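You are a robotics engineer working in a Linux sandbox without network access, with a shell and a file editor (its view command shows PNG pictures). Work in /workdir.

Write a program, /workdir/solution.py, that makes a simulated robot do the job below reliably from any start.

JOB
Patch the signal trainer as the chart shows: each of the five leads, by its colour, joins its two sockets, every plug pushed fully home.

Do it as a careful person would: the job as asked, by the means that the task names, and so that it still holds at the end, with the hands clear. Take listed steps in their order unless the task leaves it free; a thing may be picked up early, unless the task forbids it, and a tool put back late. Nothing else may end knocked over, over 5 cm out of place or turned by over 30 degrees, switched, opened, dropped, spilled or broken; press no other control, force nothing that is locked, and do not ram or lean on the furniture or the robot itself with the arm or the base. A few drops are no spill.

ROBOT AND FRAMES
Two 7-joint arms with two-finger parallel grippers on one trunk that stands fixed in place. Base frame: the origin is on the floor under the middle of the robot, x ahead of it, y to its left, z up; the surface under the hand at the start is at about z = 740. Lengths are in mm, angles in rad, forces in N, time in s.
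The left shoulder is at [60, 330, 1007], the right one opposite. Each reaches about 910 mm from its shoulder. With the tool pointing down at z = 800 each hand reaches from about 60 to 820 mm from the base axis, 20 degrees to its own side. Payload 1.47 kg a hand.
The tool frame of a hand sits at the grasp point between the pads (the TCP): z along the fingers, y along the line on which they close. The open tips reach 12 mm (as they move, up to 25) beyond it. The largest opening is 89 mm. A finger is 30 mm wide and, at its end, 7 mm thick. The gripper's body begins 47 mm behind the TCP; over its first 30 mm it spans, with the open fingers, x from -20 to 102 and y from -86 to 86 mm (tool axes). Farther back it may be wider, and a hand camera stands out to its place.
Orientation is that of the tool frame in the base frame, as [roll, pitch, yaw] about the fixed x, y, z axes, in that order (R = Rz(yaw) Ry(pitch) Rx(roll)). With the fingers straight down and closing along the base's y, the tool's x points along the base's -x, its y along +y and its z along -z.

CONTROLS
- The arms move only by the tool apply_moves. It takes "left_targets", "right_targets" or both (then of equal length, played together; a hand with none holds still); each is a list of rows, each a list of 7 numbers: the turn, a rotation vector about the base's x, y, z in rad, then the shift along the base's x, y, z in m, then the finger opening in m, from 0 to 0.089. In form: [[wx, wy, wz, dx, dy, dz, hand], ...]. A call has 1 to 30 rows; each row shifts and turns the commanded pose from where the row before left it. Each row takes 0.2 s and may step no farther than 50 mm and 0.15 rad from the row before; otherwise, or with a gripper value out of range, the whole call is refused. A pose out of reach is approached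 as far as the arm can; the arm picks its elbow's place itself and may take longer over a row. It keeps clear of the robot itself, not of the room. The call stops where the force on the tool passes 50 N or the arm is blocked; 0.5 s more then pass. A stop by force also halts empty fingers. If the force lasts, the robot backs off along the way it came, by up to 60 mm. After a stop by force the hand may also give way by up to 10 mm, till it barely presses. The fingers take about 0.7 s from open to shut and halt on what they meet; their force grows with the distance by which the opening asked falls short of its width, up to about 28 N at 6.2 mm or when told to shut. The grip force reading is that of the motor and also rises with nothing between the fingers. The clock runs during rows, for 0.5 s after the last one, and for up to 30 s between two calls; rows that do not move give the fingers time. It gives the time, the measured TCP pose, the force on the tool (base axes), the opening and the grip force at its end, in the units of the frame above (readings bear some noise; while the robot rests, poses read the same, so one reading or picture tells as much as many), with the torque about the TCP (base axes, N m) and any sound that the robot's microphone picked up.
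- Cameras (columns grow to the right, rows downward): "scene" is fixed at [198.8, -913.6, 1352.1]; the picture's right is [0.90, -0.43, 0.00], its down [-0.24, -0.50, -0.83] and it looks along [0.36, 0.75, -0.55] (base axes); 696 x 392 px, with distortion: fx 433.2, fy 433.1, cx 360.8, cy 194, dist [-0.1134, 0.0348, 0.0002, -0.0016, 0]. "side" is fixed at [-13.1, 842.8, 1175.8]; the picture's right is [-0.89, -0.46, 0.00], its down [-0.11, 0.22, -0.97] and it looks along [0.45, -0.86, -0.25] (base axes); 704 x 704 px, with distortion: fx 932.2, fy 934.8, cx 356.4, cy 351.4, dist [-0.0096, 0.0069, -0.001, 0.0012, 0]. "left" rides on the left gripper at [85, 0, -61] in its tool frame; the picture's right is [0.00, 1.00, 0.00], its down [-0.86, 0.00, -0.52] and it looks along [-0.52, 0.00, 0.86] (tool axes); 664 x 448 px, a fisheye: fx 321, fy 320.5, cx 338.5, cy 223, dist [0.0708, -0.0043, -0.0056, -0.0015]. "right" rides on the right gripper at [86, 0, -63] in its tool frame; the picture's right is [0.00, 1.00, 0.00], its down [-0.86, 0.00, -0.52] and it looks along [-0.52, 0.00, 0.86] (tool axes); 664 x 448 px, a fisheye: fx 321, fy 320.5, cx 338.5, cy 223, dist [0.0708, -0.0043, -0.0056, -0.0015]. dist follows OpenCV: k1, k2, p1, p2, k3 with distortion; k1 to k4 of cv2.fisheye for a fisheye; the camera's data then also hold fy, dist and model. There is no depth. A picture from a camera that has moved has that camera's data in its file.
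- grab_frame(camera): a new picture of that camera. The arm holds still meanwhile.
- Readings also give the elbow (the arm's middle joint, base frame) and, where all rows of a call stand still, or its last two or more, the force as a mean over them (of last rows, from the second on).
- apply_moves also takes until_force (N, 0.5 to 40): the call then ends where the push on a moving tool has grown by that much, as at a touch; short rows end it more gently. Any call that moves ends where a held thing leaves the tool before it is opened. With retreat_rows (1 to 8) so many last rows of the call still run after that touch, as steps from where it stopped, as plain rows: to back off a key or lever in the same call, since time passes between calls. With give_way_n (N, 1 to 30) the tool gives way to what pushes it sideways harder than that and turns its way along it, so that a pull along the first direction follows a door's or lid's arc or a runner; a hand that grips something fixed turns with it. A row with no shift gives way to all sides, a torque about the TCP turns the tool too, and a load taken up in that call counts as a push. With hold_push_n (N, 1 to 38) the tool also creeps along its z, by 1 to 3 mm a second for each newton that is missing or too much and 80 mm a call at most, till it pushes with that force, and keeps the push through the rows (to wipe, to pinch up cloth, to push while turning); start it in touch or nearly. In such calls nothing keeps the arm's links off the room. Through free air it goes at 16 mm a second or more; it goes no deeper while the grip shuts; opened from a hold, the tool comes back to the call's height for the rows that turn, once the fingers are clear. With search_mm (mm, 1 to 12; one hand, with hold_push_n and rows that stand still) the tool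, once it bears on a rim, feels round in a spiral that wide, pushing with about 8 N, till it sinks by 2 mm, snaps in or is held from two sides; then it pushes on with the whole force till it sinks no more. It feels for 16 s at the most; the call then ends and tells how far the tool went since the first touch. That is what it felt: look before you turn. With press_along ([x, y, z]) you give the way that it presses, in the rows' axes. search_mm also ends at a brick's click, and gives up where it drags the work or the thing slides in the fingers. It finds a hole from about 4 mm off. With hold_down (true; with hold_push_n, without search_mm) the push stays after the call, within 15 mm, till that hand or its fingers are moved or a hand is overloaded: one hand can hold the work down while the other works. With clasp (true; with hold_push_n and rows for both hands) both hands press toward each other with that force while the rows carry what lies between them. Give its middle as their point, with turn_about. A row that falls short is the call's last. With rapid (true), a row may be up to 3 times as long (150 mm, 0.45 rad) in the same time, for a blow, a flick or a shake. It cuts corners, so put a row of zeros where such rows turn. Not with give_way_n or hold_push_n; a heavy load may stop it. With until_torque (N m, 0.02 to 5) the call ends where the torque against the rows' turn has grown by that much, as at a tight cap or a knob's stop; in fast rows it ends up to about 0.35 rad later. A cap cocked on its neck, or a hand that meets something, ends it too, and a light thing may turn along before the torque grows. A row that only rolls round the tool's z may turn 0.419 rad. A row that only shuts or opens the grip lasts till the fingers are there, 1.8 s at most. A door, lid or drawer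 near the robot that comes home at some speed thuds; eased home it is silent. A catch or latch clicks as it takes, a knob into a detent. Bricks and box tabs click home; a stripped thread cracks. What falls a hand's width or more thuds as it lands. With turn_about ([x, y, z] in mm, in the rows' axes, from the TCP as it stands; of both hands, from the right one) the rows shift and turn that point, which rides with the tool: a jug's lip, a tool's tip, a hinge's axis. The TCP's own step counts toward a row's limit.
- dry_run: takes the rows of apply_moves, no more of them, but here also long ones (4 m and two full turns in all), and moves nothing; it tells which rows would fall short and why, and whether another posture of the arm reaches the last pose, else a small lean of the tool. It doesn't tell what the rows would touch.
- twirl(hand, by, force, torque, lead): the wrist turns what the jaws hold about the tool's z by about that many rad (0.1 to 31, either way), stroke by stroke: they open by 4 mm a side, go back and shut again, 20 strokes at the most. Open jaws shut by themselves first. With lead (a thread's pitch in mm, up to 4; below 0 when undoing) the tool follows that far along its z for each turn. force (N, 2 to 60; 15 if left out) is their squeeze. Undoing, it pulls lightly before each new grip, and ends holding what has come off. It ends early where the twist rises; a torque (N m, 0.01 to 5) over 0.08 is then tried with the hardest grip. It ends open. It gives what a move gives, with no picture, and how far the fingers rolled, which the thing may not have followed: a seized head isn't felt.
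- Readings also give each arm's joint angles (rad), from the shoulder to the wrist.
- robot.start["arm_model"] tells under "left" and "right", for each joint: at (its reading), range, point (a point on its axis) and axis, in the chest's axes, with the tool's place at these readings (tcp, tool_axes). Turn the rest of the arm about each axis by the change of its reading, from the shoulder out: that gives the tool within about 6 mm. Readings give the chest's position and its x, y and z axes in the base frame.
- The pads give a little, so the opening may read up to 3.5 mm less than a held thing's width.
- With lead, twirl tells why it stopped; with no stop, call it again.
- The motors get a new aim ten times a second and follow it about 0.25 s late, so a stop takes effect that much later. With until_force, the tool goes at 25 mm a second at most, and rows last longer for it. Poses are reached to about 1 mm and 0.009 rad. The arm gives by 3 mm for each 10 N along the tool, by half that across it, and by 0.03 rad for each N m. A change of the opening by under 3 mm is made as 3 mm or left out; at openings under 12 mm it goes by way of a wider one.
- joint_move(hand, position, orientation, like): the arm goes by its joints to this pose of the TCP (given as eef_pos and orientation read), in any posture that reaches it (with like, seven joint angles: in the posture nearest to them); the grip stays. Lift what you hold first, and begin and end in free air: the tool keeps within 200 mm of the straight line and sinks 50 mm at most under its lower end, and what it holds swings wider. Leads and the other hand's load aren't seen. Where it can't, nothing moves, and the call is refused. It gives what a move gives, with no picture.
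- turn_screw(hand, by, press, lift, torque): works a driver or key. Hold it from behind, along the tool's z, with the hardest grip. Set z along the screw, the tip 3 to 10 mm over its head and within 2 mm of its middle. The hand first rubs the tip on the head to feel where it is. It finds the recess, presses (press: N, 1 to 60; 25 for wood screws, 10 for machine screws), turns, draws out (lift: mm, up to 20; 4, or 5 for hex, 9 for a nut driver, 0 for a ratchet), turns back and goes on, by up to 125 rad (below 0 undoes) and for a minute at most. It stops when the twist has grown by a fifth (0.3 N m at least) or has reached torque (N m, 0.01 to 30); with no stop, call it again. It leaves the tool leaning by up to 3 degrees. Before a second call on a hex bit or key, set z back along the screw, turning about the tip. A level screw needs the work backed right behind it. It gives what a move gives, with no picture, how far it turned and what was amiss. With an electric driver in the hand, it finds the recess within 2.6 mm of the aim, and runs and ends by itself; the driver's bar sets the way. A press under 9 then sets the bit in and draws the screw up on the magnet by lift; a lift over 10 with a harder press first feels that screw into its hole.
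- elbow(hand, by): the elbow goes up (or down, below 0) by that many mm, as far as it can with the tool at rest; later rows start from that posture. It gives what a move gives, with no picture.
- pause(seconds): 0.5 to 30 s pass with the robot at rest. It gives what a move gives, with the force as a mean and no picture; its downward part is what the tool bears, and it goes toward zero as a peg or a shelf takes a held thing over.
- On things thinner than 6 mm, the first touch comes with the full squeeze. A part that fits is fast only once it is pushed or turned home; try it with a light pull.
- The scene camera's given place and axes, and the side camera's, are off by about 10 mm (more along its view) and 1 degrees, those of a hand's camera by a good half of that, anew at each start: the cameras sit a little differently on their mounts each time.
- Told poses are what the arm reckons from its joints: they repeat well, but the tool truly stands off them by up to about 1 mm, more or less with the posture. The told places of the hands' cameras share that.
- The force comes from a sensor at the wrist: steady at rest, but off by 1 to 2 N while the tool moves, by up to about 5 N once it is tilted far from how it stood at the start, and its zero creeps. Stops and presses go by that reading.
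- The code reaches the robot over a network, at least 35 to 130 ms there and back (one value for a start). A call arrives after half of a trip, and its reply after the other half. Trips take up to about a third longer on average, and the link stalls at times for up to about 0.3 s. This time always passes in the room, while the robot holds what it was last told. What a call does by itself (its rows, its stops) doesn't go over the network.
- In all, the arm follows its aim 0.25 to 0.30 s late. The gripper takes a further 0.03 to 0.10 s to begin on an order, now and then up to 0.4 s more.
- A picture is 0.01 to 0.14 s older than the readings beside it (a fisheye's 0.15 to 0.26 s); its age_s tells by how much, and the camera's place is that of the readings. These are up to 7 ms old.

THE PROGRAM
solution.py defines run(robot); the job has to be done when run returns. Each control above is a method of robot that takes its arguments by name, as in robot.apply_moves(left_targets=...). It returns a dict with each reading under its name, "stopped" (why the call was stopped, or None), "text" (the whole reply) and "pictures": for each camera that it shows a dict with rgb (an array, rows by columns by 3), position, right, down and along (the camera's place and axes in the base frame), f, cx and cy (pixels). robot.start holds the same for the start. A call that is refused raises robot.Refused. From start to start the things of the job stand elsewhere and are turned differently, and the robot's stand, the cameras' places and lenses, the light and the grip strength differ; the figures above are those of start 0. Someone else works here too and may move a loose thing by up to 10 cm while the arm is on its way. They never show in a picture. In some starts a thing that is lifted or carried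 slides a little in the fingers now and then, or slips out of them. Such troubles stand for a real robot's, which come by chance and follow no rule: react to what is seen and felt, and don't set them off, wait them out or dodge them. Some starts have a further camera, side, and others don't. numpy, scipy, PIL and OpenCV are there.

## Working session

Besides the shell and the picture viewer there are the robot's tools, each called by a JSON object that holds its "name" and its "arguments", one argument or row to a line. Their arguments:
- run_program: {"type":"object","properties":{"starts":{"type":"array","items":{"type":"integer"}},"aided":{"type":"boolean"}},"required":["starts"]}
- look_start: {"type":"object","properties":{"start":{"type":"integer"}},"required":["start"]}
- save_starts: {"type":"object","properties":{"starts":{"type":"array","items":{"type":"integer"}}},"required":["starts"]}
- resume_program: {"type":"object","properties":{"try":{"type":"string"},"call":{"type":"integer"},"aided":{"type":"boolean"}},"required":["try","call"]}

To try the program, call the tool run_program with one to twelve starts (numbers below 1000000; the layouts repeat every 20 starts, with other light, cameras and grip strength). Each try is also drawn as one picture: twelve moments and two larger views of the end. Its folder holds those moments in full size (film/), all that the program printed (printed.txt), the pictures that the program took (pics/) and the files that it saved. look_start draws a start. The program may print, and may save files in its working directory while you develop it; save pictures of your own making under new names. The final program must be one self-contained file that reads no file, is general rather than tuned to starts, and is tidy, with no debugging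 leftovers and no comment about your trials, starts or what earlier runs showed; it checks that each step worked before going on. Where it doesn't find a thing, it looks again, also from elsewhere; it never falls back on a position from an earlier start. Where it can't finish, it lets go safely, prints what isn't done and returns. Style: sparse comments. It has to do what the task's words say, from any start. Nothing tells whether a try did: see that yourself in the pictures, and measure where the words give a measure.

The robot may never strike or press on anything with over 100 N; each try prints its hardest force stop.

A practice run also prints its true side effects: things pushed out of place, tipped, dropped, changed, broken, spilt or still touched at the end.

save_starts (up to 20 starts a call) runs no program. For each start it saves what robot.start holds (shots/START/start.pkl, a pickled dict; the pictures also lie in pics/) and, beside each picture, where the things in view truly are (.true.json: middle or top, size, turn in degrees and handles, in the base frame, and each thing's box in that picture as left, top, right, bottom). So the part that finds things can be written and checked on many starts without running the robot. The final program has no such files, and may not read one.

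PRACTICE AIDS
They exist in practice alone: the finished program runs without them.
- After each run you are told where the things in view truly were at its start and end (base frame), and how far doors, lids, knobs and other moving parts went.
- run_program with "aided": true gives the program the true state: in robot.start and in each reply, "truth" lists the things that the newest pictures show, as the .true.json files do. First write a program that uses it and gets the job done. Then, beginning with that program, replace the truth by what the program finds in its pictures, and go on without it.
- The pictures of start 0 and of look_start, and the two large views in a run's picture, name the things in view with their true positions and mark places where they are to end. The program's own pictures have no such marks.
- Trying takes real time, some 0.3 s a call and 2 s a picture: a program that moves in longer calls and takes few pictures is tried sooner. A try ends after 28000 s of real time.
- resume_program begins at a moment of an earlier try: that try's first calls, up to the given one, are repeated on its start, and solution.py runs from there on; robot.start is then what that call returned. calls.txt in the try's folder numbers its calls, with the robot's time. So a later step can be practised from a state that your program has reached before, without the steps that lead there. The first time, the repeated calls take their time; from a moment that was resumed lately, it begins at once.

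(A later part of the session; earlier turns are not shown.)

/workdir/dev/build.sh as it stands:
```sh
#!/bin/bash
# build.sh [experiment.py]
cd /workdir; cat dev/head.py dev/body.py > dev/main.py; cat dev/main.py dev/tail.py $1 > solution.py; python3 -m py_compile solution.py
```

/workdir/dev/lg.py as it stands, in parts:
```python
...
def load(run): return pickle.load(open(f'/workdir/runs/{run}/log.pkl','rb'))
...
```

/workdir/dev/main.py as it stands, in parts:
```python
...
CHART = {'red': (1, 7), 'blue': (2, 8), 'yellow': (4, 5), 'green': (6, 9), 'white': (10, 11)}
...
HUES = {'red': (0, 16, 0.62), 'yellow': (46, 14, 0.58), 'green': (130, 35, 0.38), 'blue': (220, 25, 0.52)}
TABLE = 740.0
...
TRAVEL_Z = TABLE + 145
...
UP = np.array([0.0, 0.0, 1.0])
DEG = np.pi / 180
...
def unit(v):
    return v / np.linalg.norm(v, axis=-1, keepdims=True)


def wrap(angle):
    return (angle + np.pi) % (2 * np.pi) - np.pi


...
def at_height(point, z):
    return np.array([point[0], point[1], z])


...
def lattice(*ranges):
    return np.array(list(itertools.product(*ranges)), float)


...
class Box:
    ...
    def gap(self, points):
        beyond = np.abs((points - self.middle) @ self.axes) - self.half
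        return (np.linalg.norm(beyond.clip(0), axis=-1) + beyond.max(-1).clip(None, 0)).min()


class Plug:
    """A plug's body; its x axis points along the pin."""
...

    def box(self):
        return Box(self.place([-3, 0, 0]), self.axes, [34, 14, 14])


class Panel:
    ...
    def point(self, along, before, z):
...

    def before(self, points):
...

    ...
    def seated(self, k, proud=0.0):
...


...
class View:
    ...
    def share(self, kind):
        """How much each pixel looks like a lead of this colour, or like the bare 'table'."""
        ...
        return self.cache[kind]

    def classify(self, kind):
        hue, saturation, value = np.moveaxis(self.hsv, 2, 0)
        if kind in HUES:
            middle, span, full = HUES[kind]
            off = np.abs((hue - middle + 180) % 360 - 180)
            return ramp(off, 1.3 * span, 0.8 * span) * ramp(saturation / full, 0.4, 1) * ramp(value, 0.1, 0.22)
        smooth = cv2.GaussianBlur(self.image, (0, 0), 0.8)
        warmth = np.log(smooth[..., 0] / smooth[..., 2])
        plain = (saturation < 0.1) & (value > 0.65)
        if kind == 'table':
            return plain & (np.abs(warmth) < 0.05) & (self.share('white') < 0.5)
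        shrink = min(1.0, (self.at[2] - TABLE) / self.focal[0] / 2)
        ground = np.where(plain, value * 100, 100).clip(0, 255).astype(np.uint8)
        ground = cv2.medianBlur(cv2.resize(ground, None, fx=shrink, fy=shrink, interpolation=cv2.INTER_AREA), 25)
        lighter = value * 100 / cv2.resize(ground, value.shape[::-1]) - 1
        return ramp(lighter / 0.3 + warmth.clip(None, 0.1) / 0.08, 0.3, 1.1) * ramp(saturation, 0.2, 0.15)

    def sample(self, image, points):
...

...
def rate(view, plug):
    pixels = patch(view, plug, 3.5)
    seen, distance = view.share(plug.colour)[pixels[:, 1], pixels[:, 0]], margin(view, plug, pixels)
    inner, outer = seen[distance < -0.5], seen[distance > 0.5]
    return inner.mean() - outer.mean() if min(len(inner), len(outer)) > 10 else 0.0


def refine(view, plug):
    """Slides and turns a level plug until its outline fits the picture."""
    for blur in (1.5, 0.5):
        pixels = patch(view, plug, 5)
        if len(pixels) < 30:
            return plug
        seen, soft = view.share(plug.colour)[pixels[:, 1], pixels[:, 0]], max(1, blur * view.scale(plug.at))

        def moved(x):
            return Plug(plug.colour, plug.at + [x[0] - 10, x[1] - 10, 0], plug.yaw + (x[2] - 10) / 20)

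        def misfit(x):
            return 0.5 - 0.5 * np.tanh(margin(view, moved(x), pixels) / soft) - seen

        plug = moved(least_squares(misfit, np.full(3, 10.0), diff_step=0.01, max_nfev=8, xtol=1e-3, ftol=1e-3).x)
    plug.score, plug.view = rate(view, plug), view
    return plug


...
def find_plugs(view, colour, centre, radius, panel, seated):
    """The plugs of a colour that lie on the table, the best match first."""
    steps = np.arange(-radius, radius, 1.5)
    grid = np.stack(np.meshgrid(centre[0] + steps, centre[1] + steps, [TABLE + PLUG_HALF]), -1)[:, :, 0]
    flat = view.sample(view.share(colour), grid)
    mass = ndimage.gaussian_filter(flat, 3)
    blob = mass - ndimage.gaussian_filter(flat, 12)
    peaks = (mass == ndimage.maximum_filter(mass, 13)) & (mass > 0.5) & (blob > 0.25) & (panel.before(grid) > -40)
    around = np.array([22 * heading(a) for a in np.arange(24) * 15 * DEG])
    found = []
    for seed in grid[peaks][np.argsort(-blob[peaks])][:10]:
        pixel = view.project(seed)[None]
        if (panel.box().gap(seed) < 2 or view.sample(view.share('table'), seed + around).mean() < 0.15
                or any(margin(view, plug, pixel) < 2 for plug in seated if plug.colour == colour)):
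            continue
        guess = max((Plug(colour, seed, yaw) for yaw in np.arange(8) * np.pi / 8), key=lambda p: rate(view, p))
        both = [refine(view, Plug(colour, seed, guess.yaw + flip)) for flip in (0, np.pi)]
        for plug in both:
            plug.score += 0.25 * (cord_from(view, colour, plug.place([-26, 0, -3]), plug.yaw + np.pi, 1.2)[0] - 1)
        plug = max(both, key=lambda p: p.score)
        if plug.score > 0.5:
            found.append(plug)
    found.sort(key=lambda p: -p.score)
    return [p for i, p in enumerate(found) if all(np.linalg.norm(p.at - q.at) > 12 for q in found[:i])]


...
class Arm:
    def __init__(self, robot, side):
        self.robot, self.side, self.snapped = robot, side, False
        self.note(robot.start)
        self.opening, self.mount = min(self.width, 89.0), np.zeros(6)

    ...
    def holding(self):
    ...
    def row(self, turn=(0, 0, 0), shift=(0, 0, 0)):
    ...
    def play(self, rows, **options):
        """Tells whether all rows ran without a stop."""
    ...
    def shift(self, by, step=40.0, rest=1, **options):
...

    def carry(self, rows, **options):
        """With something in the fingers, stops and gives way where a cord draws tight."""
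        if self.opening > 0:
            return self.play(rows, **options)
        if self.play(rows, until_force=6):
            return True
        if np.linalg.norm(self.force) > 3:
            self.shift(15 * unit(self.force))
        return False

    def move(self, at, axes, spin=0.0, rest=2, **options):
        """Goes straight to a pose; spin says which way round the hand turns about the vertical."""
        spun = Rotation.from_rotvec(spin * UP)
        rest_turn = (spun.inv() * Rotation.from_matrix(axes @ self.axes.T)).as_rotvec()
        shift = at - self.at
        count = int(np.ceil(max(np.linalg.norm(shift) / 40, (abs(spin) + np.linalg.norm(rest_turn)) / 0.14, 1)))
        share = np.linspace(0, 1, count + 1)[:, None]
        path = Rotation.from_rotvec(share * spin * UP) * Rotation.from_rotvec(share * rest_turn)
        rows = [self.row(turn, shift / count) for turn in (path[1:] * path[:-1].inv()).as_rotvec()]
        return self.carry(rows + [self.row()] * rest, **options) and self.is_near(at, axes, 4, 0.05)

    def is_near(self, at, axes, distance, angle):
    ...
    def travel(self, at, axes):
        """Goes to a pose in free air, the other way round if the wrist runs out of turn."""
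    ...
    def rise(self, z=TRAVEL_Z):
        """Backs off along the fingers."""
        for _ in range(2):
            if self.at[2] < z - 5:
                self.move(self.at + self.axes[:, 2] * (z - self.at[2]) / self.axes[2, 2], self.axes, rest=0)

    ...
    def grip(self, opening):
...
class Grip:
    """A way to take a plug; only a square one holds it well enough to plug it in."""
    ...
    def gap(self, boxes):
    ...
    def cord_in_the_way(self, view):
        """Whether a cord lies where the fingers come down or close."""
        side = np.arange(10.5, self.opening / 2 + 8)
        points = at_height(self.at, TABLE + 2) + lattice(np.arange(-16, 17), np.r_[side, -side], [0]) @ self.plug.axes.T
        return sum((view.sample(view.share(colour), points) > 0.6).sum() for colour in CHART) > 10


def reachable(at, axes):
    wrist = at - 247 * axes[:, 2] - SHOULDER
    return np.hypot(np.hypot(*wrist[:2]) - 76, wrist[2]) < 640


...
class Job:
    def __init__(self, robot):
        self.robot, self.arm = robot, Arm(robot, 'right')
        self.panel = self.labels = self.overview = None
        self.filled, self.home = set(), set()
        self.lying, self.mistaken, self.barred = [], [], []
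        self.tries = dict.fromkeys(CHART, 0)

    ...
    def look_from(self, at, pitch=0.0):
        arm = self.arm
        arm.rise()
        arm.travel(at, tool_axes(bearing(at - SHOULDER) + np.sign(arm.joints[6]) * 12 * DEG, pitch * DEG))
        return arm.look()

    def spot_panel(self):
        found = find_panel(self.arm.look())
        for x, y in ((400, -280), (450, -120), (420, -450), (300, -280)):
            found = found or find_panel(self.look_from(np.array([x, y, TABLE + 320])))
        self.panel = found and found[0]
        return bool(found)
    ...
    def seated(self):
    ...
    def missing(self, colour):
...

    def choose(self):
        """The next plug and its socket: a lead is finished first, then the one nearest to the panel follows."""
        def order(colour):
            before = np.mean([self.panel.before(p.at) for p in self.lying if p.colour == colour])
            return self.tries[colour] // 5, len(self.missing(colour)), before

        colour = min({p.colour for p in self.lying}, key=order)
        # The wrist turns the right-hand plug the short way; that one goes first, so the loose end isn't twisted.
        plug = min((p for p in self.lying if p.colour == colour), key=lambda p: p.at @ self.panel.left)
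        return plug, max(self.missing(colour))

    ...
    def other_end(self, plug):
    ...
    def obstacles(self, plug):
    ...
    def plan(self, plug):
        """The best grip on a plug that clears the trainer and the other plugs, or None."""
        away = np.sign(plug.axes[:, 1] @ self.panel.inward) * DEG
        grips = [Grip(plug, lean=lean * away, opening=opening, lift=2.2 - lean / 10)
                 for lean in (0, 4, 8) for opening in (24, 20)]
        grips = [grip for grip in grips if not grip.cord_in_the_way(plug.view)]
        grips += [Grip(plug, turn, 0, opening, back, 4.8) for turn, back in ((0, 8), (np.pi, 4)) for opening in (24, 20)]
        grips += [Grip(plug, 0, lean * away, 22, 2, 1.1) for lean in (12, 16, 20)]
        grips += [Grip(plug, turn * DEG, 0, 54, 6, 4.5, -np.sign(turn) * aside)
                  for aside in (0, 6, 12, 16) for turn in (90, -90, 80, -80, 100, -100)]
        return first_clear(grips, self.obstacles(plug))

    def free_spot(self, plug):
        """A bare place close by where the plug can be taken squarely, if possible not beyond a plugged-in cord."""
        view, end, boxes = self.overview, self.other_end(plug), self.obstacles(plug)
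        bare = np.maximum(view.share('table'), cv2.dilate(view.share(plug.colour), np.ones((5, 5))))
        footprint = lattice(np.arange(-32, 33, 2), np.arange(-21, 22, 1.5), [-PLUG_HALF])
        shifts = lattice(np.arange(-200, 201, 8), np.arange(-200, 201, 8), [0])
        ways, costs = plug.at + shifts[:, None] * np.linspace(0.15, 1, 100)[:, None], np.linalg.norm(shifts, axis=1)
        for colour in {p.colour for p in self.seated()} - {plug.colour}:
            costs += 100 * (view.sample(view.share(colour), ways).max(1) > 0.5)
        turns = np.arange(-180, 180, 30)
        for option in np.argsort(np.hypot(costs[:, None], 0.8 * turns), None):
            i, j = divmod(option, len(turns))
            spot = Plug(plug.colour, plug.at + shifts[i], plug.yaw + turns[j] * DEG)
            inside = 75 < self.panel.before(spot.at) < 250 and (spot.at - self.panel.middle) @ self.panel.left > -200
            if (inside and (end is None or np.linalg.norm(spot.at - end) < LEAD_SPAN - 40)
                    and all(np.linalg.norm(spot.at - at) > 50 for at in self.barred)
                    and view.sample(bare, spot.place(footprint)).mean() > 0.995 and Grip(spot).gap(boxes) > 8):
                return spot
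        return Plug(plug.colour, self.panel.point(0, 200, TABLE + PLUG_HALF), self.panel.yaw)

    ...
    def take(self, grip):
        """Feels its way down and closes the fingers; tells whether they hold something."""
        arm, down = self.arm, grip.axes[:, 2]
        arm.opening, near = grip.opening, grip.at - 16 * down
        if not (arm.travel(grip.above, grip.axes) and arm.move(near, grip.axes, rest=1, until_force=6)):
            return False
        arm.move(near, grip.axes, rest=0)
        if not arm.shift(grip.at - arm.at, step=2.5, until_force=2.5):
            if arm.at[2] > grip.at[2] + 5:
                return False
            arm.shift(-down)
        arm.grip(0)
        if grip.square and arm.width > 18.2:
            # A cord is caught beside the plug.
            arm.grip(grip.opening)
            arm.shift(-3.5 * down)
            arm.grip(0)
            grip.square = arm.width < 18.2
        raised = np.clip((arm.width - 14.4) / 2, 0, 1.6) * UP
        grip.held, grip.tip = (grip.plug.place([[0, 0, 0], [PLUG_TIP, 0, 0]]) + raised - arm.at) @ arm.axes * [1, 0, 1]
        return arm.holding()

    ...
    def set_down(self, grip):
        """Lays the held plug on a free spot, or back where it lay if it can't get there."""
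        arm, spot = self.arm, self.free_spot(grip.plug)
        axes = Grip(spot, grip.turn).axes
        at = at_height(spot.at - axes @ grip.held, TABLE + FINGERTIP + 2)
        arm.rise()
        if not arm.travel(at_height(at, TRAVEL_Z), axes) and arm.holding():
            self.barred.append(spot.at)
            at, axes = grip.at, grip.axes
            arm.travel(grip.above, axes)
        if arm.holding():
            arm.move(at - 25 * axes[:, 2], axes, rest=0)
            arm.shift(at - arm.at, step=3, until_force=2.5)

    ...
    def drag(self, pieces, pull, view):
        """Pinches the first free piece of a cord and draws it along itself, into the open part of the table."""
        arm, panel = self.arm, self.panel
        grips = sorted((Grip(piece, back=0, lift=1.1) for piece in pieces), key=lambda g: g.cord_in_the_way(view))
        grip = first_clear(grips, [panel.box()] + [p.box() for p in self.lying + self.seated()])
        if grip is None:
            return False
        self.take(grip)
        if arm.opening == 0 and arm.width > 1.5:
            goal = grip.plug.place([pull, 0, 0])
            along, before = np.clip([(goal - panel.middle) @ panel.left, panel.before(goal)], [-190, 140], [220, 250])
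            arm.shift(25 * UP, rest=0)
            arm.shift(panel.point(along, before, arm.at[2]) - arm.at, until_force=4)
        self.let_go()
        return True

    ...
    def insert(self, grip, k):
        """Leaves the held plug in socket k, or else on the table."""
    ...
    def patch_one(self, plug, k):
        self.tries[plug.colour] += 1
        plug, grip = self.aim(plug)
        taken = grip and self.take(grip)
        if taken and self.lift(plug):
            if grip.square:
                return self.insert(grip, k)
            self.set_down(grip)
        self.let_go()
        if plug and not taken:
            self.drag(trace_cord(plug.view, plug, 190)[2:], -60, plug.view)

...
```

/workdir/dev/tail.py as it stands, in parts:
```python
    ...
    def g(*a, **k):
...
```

View /workdir/view/a.png

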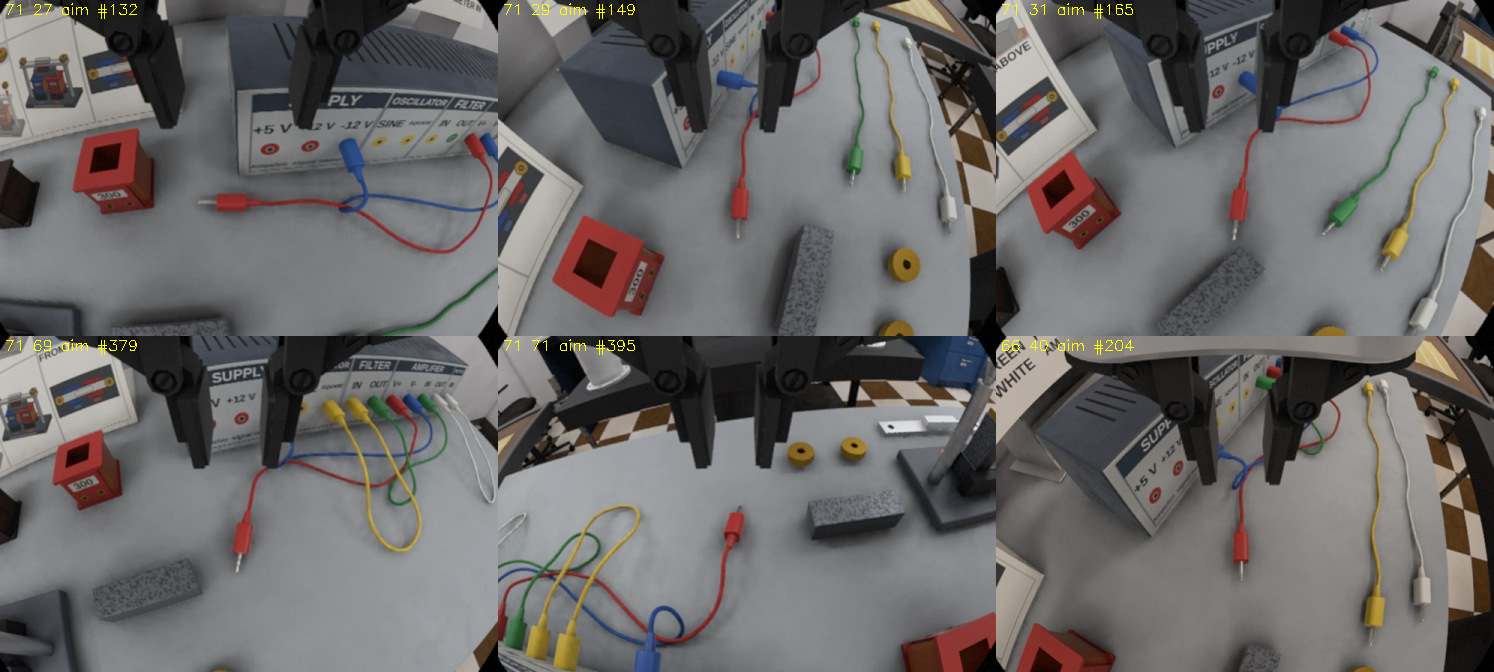

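```bash
cd /workdir/dev; cp body.py body_028.py; cp head.py head_028.py; cp main.py main_028.py; python3 - <<'EOF'
s=open('body.py').read()
def rep(a,b):
    global s
    assert s.count(a)==1,(a,s.count(a)); s=s.replace(a,b)
rep("self.robot, self.side, self.snapped = robot, side, False","self.robot, self.side, self.snapped, self.wary = robot, side, False, False")
old=s[s.index("    def carry(self, rows"):s.index("        spun = Rotation")]
rep(old,'''    def carry(self, rows):
        """Stops and gives way where a cord draws tight or something is in the way."""
        if self.play(rows, until_force=6):
            return True
        if np.linalg.norm(self.force) > 2.5:
            self.shift(15 * unit(self.force), until_force=6)
        return False

    def move(self, at, axes, spin=0.0, rest=2):
        """Goes straight to a pose; spin says which way round the hand turns about the vertical."""
        self.wary = self.opening == 0 or at[2] < TABLE + 100 or self.wary and not self.is_up()
''')
rep("        return self.carry(rows + [self.row()] * rest, **options) and self.is_near(at, axes, 4, 0.05)\n",
'''        go = self.carry if self.wary else self.play
        return go(rows + [self.row()] * rest) and self.is_near(at, axes, 4, 0.05)

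    def is_up(self):
        return self.at[2] > TRAVEL_Z - 5
''')
rep('''        for _ in range(2):
            if self.at[2] < z - 5:''','''        for _ in range(2 if self.opening == 0 else 5):
            if self.at[2] < z - 5:''')
rep("arm.move(near, grip.axes, rest=1, until_force=6)","arm.move(near, grip.axes, rest=1)")
rep('''            arm.shift(25 * UP, rest=0)
            arm.shift(panel.point(along, before, arm.at[2]) - arm.at, until_force=4)
''','''            arm.move(arm.at + 25 * UP, arm.axes, rest=0)
            arm.move(panel.point(along, before, arm.at[2]), arm.axes)
''')
old=s[s.index('        """Whether a cord lies where'):s.index("\n\ndef reachable")]
rep(old,'''        """Whether a cord lies where the fingers come down or close."""
        marks = lattice(np.arange(-16, 17), np.arange(-7.5 - self.opening / 2, self.opening / 2 + 8), [0])
        points, beside = at_height(self.at, TABLE + 2) + marks @ self.plug.axes.T, np.abs(marks[:, 1]) > 10
        return sum((view.sample(view.share(c), points)[beside | (c != self.plug.colour)] > 0.6).sum() for c in CHART) > 10
''')
rep("54, 6, 4.5, -np.sign","54, 6, 8.5, -np.sign")
rep("self.lying, self.mistaken, self.barred = [], [], []","self.lying, self.mistaken, self.barred, self.queue = [], [], [], []")
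old=s[s.index("    def choose(self):"):s.index("        # The wrist turns the right-hand")]
rep(old,'''    def shuts_in(self, colour):
        """Whether finishing this lead would lay its loop over another lead's loose plug near the panel."""
        left, right = (self.panel.along(self.panel.sockets[k]) for k in CHART[colour])
        return len(self.missing(colour)) == 1 and any(
            p.colour != colour and self.panel.before(p.at) < 100 and right - 45 < self.panel.along(p.at) < left + 80
            for p in self.lying)

    def choose(self):
        """The next plug and its socket; the leads take turns as they first lay, from the panel outward."""
        def order(colour):
            return self.tries[colour] // 5, self.shuts_in(colour), len(self.missing(colour)), self.queue.index(colour)

        for plug in sorted(self.lying, key=lambda p: self.panel.before(p.at)):
            if plug.colour not in self.queue:
                self.queue.append(plug.colour)
        colour = min({p.colour for p in self.lying}, key=order)
''')
rep("key=lambda p: p.at @ self.panel.left)","key=lambda p: self.panel.along(p.at))")
rep('''    def free_spot(self, plug):
        """A bare place close by where the plug can be taken squarely, if possible not beyond a plugged-in cord."""
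        view, end, boxes = self.overview, self.other_end(plug), self.obstacles(plug)
''','''    def free_spot(self, grip):
        """A bare place close by where the plug can be taken squarely, if possible not beyond a plugged-in cord."""
        def roomy(spot):
            # Its cord may swivel the plug once it is let go.
            grips = [Grip(Plug(spot.colour, spot.at, spot.yaw + swivel * DEG)) for swivel in (-30, 0, 30)]
            return all(g.gap(boxes) > 8 for g in grips + [Grip(spot, grip.turn)])

        plug = grip.plug
        view, end, boxes = self.overview, self.other_end(plug), self.obstacles(plug)
''')
rep("(spot.at - self.panel.middle) @ self.panel.left > -200","self.panel.along(spot.at) > -200")
rep("> 0.995 and Grip(spot).gap(boxes) > 8):","> 0.995 and roomy(spot)):")
rep("self.free_spot(grip.plug)","self.free_spot(grip)")
rep("[(goal - panel.middle) @ panel.left, panel.before(goal)]","[panel.along(goal), panel.before(goal)]")
rep('''        arm.rise()
        if not arm.travel(at_height(at, TRAVEL_Z), axes) and arm.holding():
            self.barred.append(spot.at)
            at, axes = grip.at, grip.axes
            arm.travel(grip.above, axes)
''','''        arm.rise()
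        # Where a cord holds the hand down, it goes low and so keeps that cord slack.
        z = TRAVEL_Z if arm.is_up() else at[2] + 25
        arm.move(at_height(arm.at, z), arm.axes, rest=0)
        if not arm.travel(at_height(at, z), axes) and arm.holding():
            self.barred.append(spot.at)
            at, axes = grip.at, grip.axes
            arm.travel(at + axes[:, 2] * (z - at[2]) / axes[2, 2], axes)
''')
rep("            if grip.square:\n                return self.insert(grip, k)","            if grip.square and self.arm.is_up():\n                return self.insert(grip, k)")
open('body.py','w').write(s)

s=open('head.py').read()
rep('''    def box(self):
        middle = self.point(0''','''    def along(self, points):
        return (points - self.middle) @ self.left

    def box(self):
        middle = self.point(0''')
rep('''    def classify(self, kind):''','''    def whole(self, colour):
        """A lead's share, bridged where the cords of other leads lie on it."""
        if (colour, 'whole') not in self.cache:
            over = cv2.dilate(np.max([self.share(c) for c in HUES if c != colour], 0), np.ones((5, 5))) > 0.3
            bridged = cv2.morphologyEx(self.share(colour), cv2.MORPH_CLOSE, cv2.getStructuringElement(cv2.MORPH_ELLIPSE, (17, 17)))
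            self.cache[colour, 'whole'] = np.where(over, bridged, self.share(colour))
        return self.cache[colour, 'whole']

    def classify(self, kind):''')
rep("seen, distance = view.share(plug.colour)[","seen, distance = view.whole(plug.colour)[")
rep("seen, soft = view.share(plug.colour)[","seen, soft = view.whole(plug.colour)[")
rep("flat = view.sample(view.share(colour), grid)","flat = view.sample(view.whole(colour), grid)")
open('head.py','w').write(s)
EOF
./build.sh; cat > reg.py <<'EOF'
from lg import *
import glob,os,re,main_028 as old,collections
C=collections.Counter()
for d in sorted(glob.glob('/workdir/runs/028_*')+glob.glob('/workdir/runs/025_*')):
    run=os.path.basename(d); L=load(run); aims={}
    for l in open(d+'/log.txt'):
        m=re.search(r'> aim +(\w+)\[(.*?)\]',l)
        if m: cur=m[1],np.array(m[2].split(),float)
        m=re.search(r'PIC (\d+) aim',l)
        if m: aims[int(m[1])]=cur
    for i,(c,at) in aims.items():
        e=L[i]; v=view(e); p=Panel(*e['panel']); st=[p.seated(k) for k in e['filled']]
        a=old.find_plugs(v,c,at,40,p,st); b=find_plugs(v,c,at,40,p,st); C['n']+=1
        f=lambda P:[(q.at[:2],round(np.degrees(q.yaw)),round(q.score,2)) for q in P]
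        if len(a)!=len(b) or (a and (np.linalg.norm(a[0].at-b[0].at)>.4 or abs(wrap(a[0].yaw-b[0].yaw))>.03)): print(run,i,c,f(a),f(b))
        if a:
            x,y=old.Grip(a[0]).cord_in_the_way(v),Grip(a[0]).cord_in_the_way(v); C[bool(x),bool(y)]+=1
            if x!=y: print('  cord',run,i,c,x,y)
print(C)
EOF
time python3 reg.py
```

```text
  cord 025_start257 7 red False True
  cord 025_start258 11 red False True
  cord 028_start266 48 yellow False True
  cord 028_start269 7 red False True
  cord 028_start269 43 yellow False True
028_start279 40 blue [] [(array([502.4, -56.2]), 58, 0.83)]
028_start279 99 blue [] [(array([502.2, -56. ]), 57, 0.65)]
Counter({'n': 242, (False, False): 199, (True, True): 36, (False, True): 5})
real	0m29.804s
user	0m29.731s
sys	0m0.320s
```

```bash
cd /workdir; wc -l dev/head.py dev/body.py dev/tail.py solution.py; cat dev/head.py
```

```text
   464 dev/head.py
   570 dev/body.py
    65 dev/tail.py
  1099 solution.py
  2198 total
"""Patches the signal trainer with the right arm, guided by the camera on its hand."""
import contextlib
import itertools

import cv2
import numpy as np
from scipy import ndimage
from scipy.optimize import least_squares
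from scipy.spatial.transform import Rotation

# Sockets are counted from the left of the panel.
RINGS = 'red red blue yellow yellow yellow green red blue green white white'.split()
CHART = {'red': (1, 7), 'blue': (2, 8), 'yellow': (4, 5), 'green': (6, 9), 'white': (10, 11)}
# Hue, its tolerance and full saturation.
HUES = {'red': (0, 16, 0.62), 'yellow': (46, 14, 0.58), 'green': (130, 35, 0.38), 'blue': (220, 25, 0.52)}

TABLE = 740.0
SOCKET_Z = TABLE + 46
SOCKET_PITCH = 35.0
TRAINER = np.array([110.0, 444.0, 110.0])
PLUG_HALF = 7.0
PLUG_FACE = 12.7
PLUG_TIP = 29.0
PIN_LENGTH = PLUG_TIP - PLUG_FACE
LEAD_SPAN = 370.0
FINGERTIP = 25.1
TRAVEL_Z = TABLE + 145
SHOULDER = np.array([60.0, -330.0, 1007.0])
UP = np.array([0.0, 0.0, 1.0])
DEG = np.pi / 180
PROUD = 3.25
MOST_TRIES = 30


# ---------------------------------------------------------------- geometry

def unit(v):
    return v / np.linalg.norm(v, axis=-1, keepdims=True)


def wrap(angle):
    return (angle + np.pi) % (2 * np.pi) - np.pi


def heading(yaw):
    return np.array([np.cos(yaw), np.sin(yaw), 0.0])


def bearing(v):
    return np.arctan2(v[1], v[0])


def at_height(point, z):
    return np.array([point[0], point[1], z])


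def ramp(x, low, high):
    return np.clip((x - low) / (high - low), 0, 1)


def lattice(*ranges):
    return np.array(list(itertools.product(*ranges)), float)


def tool_axes(yaw, pitch=0.0, roll=0.0):
    """Fingers down and the camera looking toward yaw; pitch leans the hand back, roll to its right."""
    return Rotation.from_euler('ZXY', [yaw, roll, -pitch]).as_matrix() @ np.diag([-1.0, 1.0, -1.0])


def section(x, half, corner):
    """Outline of a rounded square across a plug's axis."""
    quarter, step = np.divmod(np.arange(12), 3)
    middle, angle = (quarter * 90 + 45) * DEG, (quarter * 90 + step * 45) * DEG
    inner = (half - corner) * np.sqrt(2)
    return np.stack([np.full(12, x), inner * np.cos(middle) + corner * np.cos(angle),
                     inner * np.sin(middle) + corner * np.sin(angle)], 1)


BODY = np.vstack([section(12.5, 7.1, 3.3), section(-12.5, 7.1, 3.3)])
SLEEVE = np.vstack([section(-12.5, 4.6, 4.6), section(-26, 2.7, 2.7)])
PIN = np.vstack([section(12.5, 2, 2), section(PLUG_TIP, 2, 2)])
TAIL = np.vstack([section(-26, 3, 3), section(-34, 7, 7)])


class Box:
    def __init__(self, middle, axes, size):
        self.middle, self.axes, self.half = middle, axes, np.array(size) / 2

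    def gap(self, points):
        beyond = np.abs((points - self.middle) @ self.axes) - self.half
        return (np.linalg.norm(beyond.clip(0), axis=-1) + beyond.max(-1).clip(None, 0)).min()


class Plug:
    """A plug's body; its x axis points along the pin."""

    def __init__(self, colour, at, yaw):
        self.colour, self.at, self.yaw = colour, np.array(at, float), wrap(yaw)
        self.axes = np.stack([heading(yaw), heading(yaw + np.pi / 2), UP], 1)
        self.score, self.view = 0.0, None

    def place(self, points):
        return self.at + np.asarray(points, float) @ self.axes.T

    def box(self):
        return Box(self.place([-3, 0, 0]), self.axes, [34, 14, 14])


class Panel:
    def __init__(self, middle, yaw):
        self.middle, self.yaw = np.array(middle, float), yaw
        self.inward, self.left = heading(yaw), heading(yaw + np.pi / 2)
        self.sockets = self.middle + np.outer(5.5 - np.arange(12), self.left) * SOCKET_PITCH

    def point(self, along, before, z):
        return at_height(self.middle + along * self.left - before * self.inward, z)

    def before(self, points):
        return (self.middle - points) @ self.inward

    def along(self, points):
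        return (points - self.middle) @ self.left

    def box(self):
        middle = self.point(0, -TRAINER[0] / 2, TABLE + TRAINER[2] / 2)
        return Box(middle, np.stack([self.inward, self.left, UP], 1), TRAINER)

    def seated(self, k, proud=0.0):
        return Plug(RINGS[k], at_height(self.sockets[k] - (PLUG_FACE + proud) * self.inward, SOCKET_Z), self.yaw)


# ---------------------------------------------------------------- vision

class View:
    """A picture of a hand's fisheye camera; mount corrects the told pose of the camera."""

    def __init__(self, picture, mount):
        self.rgb = picture['rgb']
        self.told_at = np.array(picture['position'], float)
        self.told_axes = np.array([picture[k] for k in ('right', 'down', 'along')], float).T
        self.focal = np.array([picture['f'], picture['fy']], float)
        self.centre = np.array([picture['cx'], picture['cy']], float)
        self.lens = [*picture['dist'][::-1], 1.0]
        self.set_mount(mount)
        self.balance()
        self.cache = {}

    def set_mount(self, mount):
        self.at = self.told_at + self.told_axes @ mount[:3]
        self.axes = self.told_axes @ Rotation.from_rotvec(mount[3:]).as_matrix()

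    def balance(self):
        """Takes the grey table as the reference for colour and brightness."""
        image = cv2.GaussianBlur(self.rgb.astype(np.float32), (0, 0), 0.6) + 1
        rows, columns = np.mgrid[0:image.shape[0]:6, 0:image.shape[1]:6]
        steep = self.rays(np.dstack([columns, rows]))[..., 2]
        below = image[rows, columns][steep < np.quantile(steep, 0.6)]
        grey = below[below.min(1) > 0.65 * below.max(1)]
        grey = grey[grey[:, 1] > 0.6 * np.quantile(grey[:, 1], 0.8)]
        warmth = grey[:, 0] / grey[:, 2]
        table = grey[warmth < np.quantile(warmth, 0.3) * 1.03]
        cast = np.median(table / table[:, 1:2], 0) * np.median(table[:, 1])
        self.image = image / cast.astype(np.float32)
        self.hsv = cv2.cvtColor(self.image, cv2.COLOR_RGB2HSV)

    def project(self, points):
        p = (np.asarray(points, float) - self.at) @ self.axes
        radius = np.hypot(p[..., 0], p[..., 1]) + 1e-9
        angle = np.minimum(np.arctan2(radius, p[..., 2]), 1.4)
        stretch = angle * np.polyval(self.lens, angle ** 2) / radius
        return p[..., :2] * stretch[..., None] * self.focal + self.centre

    def rays(self, pixels):
        q = (np.asarray(pixels, float) - self.centre) / self.focal
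        angle = radius = np.linalg.norm(q, axis=-1, keepdims=True) + 1e-9
        for _ in range(8):
            angle = radius / np.polyval(self.lens, angle ** 2)
        return np.concatenate([q / radius * np.sin(angle), np.cos(angle)], -1) @ self.axes.T

    def on_plane(self, pixels, point, normal=UP):
        rays = self.rays(pixels)
        return self.at + rays * (((point - self.at) @ normal) / (rays @ normal))[..., None]

    def scale(self, point):
        return self.focal[0] / np.linalg.norm(point - self.at)

    def share(self, kind):
        """How much each pixel looks like a lead of this colour, or like the bare 'table'."""
        if kind not in self.cache:
            self.cache[kind] = self.classify(kind).astype(np.float32)
        return self.cache[kind]

    def whole(self, colour):
        """A lead's share, bridged where the cords of other leads lie on it."""
        if (colour, 'whole') not in self.cache:
            over = cv2.dilate(np.max([self.share(c) for c in HUES if c != colour], 0), np.ones((5, 5))) > 0.3
            bridged = cv2.morphologyEx(self.share(colour), cv2.MORPH_CLOSE, cv2.getStructuringElement(cv2.MORPH_ELLIPSE, (17, 17)))
            self.cache[colour, 'whole'] = np.where(over, bridged, self.share(colour))
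        return self.cache[colour, 'whole']

    def classify(self, kind):
        hue, saturation, value = np.moveaxis(self.hsv, 2, 0)
        if kind in HUES:
            middle, span, full = HUES[kind]
            off = np.abs((hue - middle + 180) % 360 - 180)
            return ramp(off, 1.3 * span, 0.8 * span) * ramp(saturation / full, 0.4, 1) * ramp(value, 0.1, 0.22)
        smooth = cv2.GaussianBlur(self.image, (0, 0), 0.8)
        warmth = np.log(smooth[..., 0] / smooth[..., 2])
        plain = (saturation < 0.1) & (value > 0.65)
        if kind == 'table':
            return plain & (np.abs(warmth) < 0.05) & (self.share('white') < 0.5)
        shrink = min(1.0, (self.at[2] - TABLE) / self.focal[0] / 2)
        ground = np.where(plain, value * 100, 100).clip(0, 255).astype(np.uint8)
        ground = cv2.medianBlur(cv2.resize(ground, None, fx=shrink, fy=shrink, interpolation=cv2.INTER_AREA), 25)
        lighter = value * 100 / cv2.resize(ground, value.shape[::-1]) - 1
        return ramp(lighter / 0.3 + warmth.clip(None, 0.1) / 0.08, 0.3, 1.1) * ramp(saturation, 0.2, 0.15)

    def sample(self, image, points):
        pixels = self.project(points)
        values = ndimage.map_coordinates(image, pixels.reshape(-1, 2).T[::-1], order=1)
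        return values.reshape(pixels.shape[:-1])

    def window(self, points, border=0.0, step=1):
        outline = self.project(points)
        low = np.maximum(outline.min(0) - border, 0).astype(int)
        high = np.maximum(np.minimum(outline.max(0) + border, self.rgb.shape[1::-1]).astype(int), low)
        return np.mgrid[low[0]:high[0]:step, low[1]:high[1]:step].reshape(2, -1).T

    def outside(self, points, pixels):
        """Distance of the pixels from the outline of a convex body, below 0 inside it."""
        hull = cv2.convexHull(self.project(points).astype(np.float32))[:, 0].astype(float)
        normals = unit((np.roll(hull, -1, 0) - hull)[:, ::-1] * [1, -1] + 1e-9)
        return (pixels @ normals.T - (hull * normals).sum(1)).max(1)

    def dark_spots(self, sigma):
        if sigma not in self.cache:
            level = np.log(self.hsv[..., 2] + 0.18)
            xx, yy, xy = (ndimage.gaussian_filter(level, sigma, order=o) for o in ((0, 2), (2, 0), (1, 1)))
            spot = np.sqrt((xx * yy - xy * xy).clip(0)) * sigma ** 2 * (xx > 0)
            y, x = np.add(np.nonzero(((spot == ndimage.maximum_filter(spot, 7)) & (spot > 0.06))[2:-2, 2:-2]), 2)
            shift = [(a - b) / (2 * (a + b - 2 * spot[y, x]))
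                     for a, b in ((spot[y, x - 1], spot[y, x + 1]), (spot[y - 1, x], spot[y + 1, x]))]
            self.cache[sigma] = np.stack([x + shift[0], y + shift[1]], 1), spot[y, x]
        return self.cache[sigma]


def find_panel(view):
    """The row of coloured rings as (panel, {socket: pixel}), or None."""
    pixels, colours = [], []
    for colour in HUES:
        _, _, stats, centres = cv2.connectedComponentsWithStats((view.share(colour) > 0.3).astype(np.uint8))
        for (_, _, width, height, area), centre in zip(stats[1:], centres[1:]):
            if area > 8 and max(width, height) < 50:
                pixels.append(centre)
                colours.append(colour)
    if len(pixels) < 6:
        return None
    spots = view.on_plane(pixels, SOCKET_Z * UP)[:, :2]
    same = np.array(colours)[:, None] == np.array(RINGS)
    pairs = np.argwhere(same)
    best, found = 5.0, None
    for i, a in pairs:
        for j, b in pairs[pairs[:, 1] > a + 2]:
            step = (spots[j] - spots[i]) / (b - a)
            if abs(np.hypot(*step) / SOCKET_PITCH - 1) > 0.15 or step[1] > -0.6 * SOCKET_PITCH:
                continue
            row = spots[i] + np.outer(np.arange(12) - a, step)
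            gaps = np.linalg.norm(spots[:, None] - row, axis=2) + 99 * ~same
            score = (1 - (gaps.min(0) / 7) ** 2).clip(0).sum()
            if score > best:
                seen = {k: pixels[gaps[:, k].argmin()] for k in range(12) if gaps[:, k].min() < 6}
                best, found = score, (Panel([*row.mean(0), SOCKET_Z], np.arctan2(step[0], -step[1])), seen)
    return found


def find_holes(view, panel, sockets, reach):
    """{socket: pixel} for the holes that show within reach (mm) of where the panel has them."""
    seen = {}
    for k in sockets:
        scale = view.scale(panel.sockets[k])
        spots, strength = view.dark_spots(round(2 * max(1.2, 1.35 * scale)) / 2)
        near = np.linalg.norm(spots - view.project(panel.sockets[k]), axis=1) < reach * scale
        if near.any():
            seen[k] = spots[near][strength[near].argmax()]
    return seen


def label_view(view, panel, k, spare=0):
    """The print over socket k as if seen from straight ahead, a pixel to the millimetre."""
    across, up = np.arange(-19 - spare, 20 + spare), np.arange(11 - spare, 41 + spare)
    points = panel.sockets[k] + across[:, None] * panel.left + up[:, None, None] * UP
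    return cv2.GaussianBlur(view.sample(view.hsv[..., 2], points), (0, 0), 1.2)


def learn_labels(views, panel):
    """{socket: its label} from the sharpest view in which nothing hides it."""
    labels = {}
    for k, socket in enumerate(panel.sockets):
        for view in sorted(views, key=lambda v: v.scale(socket) * unit(socket - v.at) @ panel.inward):
            label = label_view(view, panel, k)
            darkest, dark, light = np.quantile(label, [0, 0.25, 0.9])
            if light > 0.4 and dark > 0.7 * light and 0.25 * light < darkest < 0.85 * light:
                labels[k] = label
    return labels


def find_labels(view, panel, labels):
    """{socket: pixel} as told by the labels, which no plug hides."""
    seen, spare = {}, 14
    for k, label in labels.items():
        score = cv2.matchTemplate(label_view(view, panel, k, spare), label, cv2.TM_CCOEFF_NORMED)
        _, best, _, place = cv2.minMaxLoc(cv2.resize(score, None, fx=5, fy=5, interpolation=cv2.INTER_CUBIC))
        across, up = (np.array(place) - 2) / 5 - spare
        if best > 0.8 and max(abs(across), abs(up)) < spare - 1:
            seen[k] = view.project(panel.sockets[k] + across * panel.left + up * UP)
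    return seen


def hole_errors(view, panel, seen):
    return (view.project(panel.sockets[list(seen)]) - np.reshape(list(seen.values()), (-1, 2))).ravel()


def fit_mount(sightings, mount, panel):
    """The camera's mount and the panel's pose from the sockets seen in several views, and the misfit."""
    def misfit(x):
        errors = [x[:3] / 20, x[3:6] / 0.03]
        for view, seen in sightings:
            view.set_mount(x[:6])
            errors.append(hole_errors(view, Panel(x[6:9], x[9]), seen))
        return np.concatenate(errors)

    x = least_squares(misfit, np.r_[mount, panel.middle, panel.yaw], loss='soft_l1', f_scale=0.7, x_scale='jac').x
    return x[:6], Panel(x[6:9], x[9]), np.quantile(np.abs(misfit(x)[6:]), 0.8)


def fit_panel(view, panel, seen):
    """The panel, slid on the table to match these holes."""
    def slid(x):
        return Panel(panel.middle + [x[0], x[1], 0], panel.yaw + x[2] / 200)

    def misfit(x):
        return np.r_[hole_errors(view, slid(x), seen), x / 10]

    return slid(least_squares(misfit, np.zeros(3), loss='cauchy', f_scale=1.0).x)


def follow_panel(view, panel, filled):
    """The panel where its rings and plugs show clearly better than at its known place, or None."""
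    glow = {c: cv2.GaussianBlur(cv2.dilate(view.share(c), np.ones((5, 5))), (0, 0), 2) for c in HUES}

    def match(trial, shifts):
        marks = [trial.seated(k).at if k in filled else trial.sockets[k] for k in range(10)]
        return sum(view.sample(glow[colour], mark + shifts) for colour, mark in zip(RINGS, marks))

    present = match(panel, np.zeros((1, 3)))[0]
    shifts, yaws = lattice(np.arange(-120, 121, 3), np.arange(-120, 121, 3), [0]), panel.yaw + np.arange(-25, 26) * DEG
    scores = np.array([match(Panel(panel.middle, yaw), shifts) for yaw in yaws])
    i, j = np.unravel_index(scores.argmax(), scores.shape)
    return Panel(panel.middle + shifts[j], yaws[i]) if scores[i, j] > max(3.5, present + 1.5) else None


def margin(view, plug, pixels):
    return np.minimum(view.outside(plug.place(BODY), pixels), view.outside(plug.place(SLEEVE), pixels))


def patch(view, plug, reach):
    """The pixels on and around a plug, but for those where its pin and cord may be."""
    scale = view.scale(plug.at)
    pixels = view.window(plug.place(np.vstack([BODY, SLEEVE])), reach * scale, max(1, int(0.8 * scale)))
    distance = margin(view, plug, pixels)
    around = (distance < reach * scale) & (view.outside(plug.place(TAIL), pixels) > 0)
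    if plug.colour == 'white':
        around &= view.outside(plug.place(PIN), pixels) > scale
    return pixels[around | (distance < 0)]


def rate(view, plug):
    pixels = patch(view, plug, 3.5)
    seen, distance = view.whole(plug.colour)[pixels[:, 1], pixels[:, 0]], margin(view, plug, pixels)
    inner, outer = seen[distance < -0.5], seen[distance > 0.5]
    return inner.mean() - outer.mean() if min(len(inner), len(outer)) > 10 else 0.0


def refine(view, plug):
    """Slides and turns a level plug until its outline fits the picture."""
    for blur in (1.5, 0.5):
        pixels = patch(view, plug, 5)
        if len(pixels) < 30:
            return plug
        seen, soft = view.whole(plug.colour)[pixels[:, 1], pixels[:, 0]], max(1, blur * view.scale(plug.at))

        def moved(x):
            return Plug(plug.colour, plug.at + [x[0] - 10, x[1] - 10, 0], plug.yaw + (x[2] - 10) / 20)

        def misfit(x):
            return 0.5 - 0.5 * np.tanh(margin(view, moved(x), pixels) / soft) - seen

        plug = moved(least_squares(misfit, np.full(3, 10.0), diff_step=0.01, max_nfev=8, xtol=1e-3, ftol=1e-3).x)
    plug.score, plug.view = rate(view, plug), view
    return plug


def cord_from(view, colour, at, yaw, spread):
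    """How clearly a cord runs on from a point, about in this direction, and its own direction."""
    yaws = yaw + np.linspace(-spread, spread, 25)
    points = at + np.array([heading(a) for a in yaws])[:, None] * np.arange(7, 24, 2)[:, None]
    match = view.sample(view.share(colour), points).mean(1)
    return match.max(), yaws[match.argmax()]


def trace_cord(view, plug, length):
    """Pieces of a plug's cord, 10 mm apart and each pointing back toward the plug."""
    at, yaw = view.on_plane(view.project(plug.place([-26, 0, 0])), (TABLE + 3) * UP), plug.yaw + np.pi
    pieces = []
    while 10 * len(pieces) < length:
        match, yaw = cord_from(view, plug.colour, at, yaw, 0.8)
        if match < 0.3:
            break
        at = at + 10 * heading(yaw)
        pieces.append(Plug(plug.colour, at_height(at, TABLE + PLUG_HALF), yaw + np.pi))
    return pieces


def find_plugs(view, colour, centre, radius, panel, seated):
    """The plugs of a colour that lie on the table, the best match first."""
    steps = np.arange(-radius, radius, 1.5)
    grid = np.stack(np.meshgrid(centre[0] + steps, centre[1] + steps, [TABLE + PLUG_HALF]), -1)[:, :, 0]
    flat = view.sample(view.whole(colour), grid)
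    mass = ndimage.gaussian_filter(flat, 3)
    blob = mass - ndimage.gaussian_filter(flat, 12)
    peaks = (mass == ndimage.maximum_filter(mass, 13)) & (mass > 0.5) & (blob > 0.25) & (panel.before(grid) > -40)
    around = np.array([22 * heading(a) for a in np.arange(24) * 15 * DEG])
    found = []
    for seed in grid[peaks][np.argsort(-blob[peaks])][:10]:
        pixel = view.project(seed)[None]
        if (panel.box().gap(seed) < 2 or view.sample(view.share('table'), seed + around).mean() < 0.15
                or any(margin(view, plug, pixel) < 2 for plug in seated if plug.colour == colour)):
            continue
        guess = max((Plug(colour, seed, yaw) for yaw in np.arange(8) * np.pi / 8), key=lambda p: rate(view, p))
        both = [refine(view, Plug(colour, seed, guess.yaw + flip)) for flip in (0, np.pi)]
        for plug in both:
            plug.score += 0.25 * (cord_from(view, colour, plug.place([-26, 0, -3]), plug.yaw + np.pi, 1.2)[0] - 1)
        plug = max(both, key=lambda p: p.score)
        if plug.score > 0.5:
            found.append(plug)
    found.sort(key=lambda p: -p.score)
    return [p for i, p in enumerate(found) if all(np.linalg.norm(p.at - q.at) > 12 for q in found[:i])]


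def standing_proud(view, panel, k):
    """How far the plug in socket k is from home, or None where none shows there."""
    # The ring has the plug's own colour, so only the plug's rear tells where it stands.
    home = panel.seated(k)
    rear, ring = home.place(np.vstack([section(2, 10, 4), section(-38, 10, 4)])), home.place(section(PLUG_FACE, 10, 10))
    pixels = view.window(rear)
    pixels = pixels[(view.outside(rear, pixels) < 0) & (view.outside(ring, pixels) > 0)]
    seen = view.share(home.colour)[pixels[:, 1], pixels[:, 0]]
    if seen.sum() < 30:
        return None
    trials = np.arange(-4, 16, 0.5)
    scores = [np.corrcoef(ramp(margin(view, panel.seated(k, proud), pixels), 1, -1), seen)[0, 1] for proud in trials]
    return trials[np.argmax(scores)] if max(scores) > 0.6 else None
```

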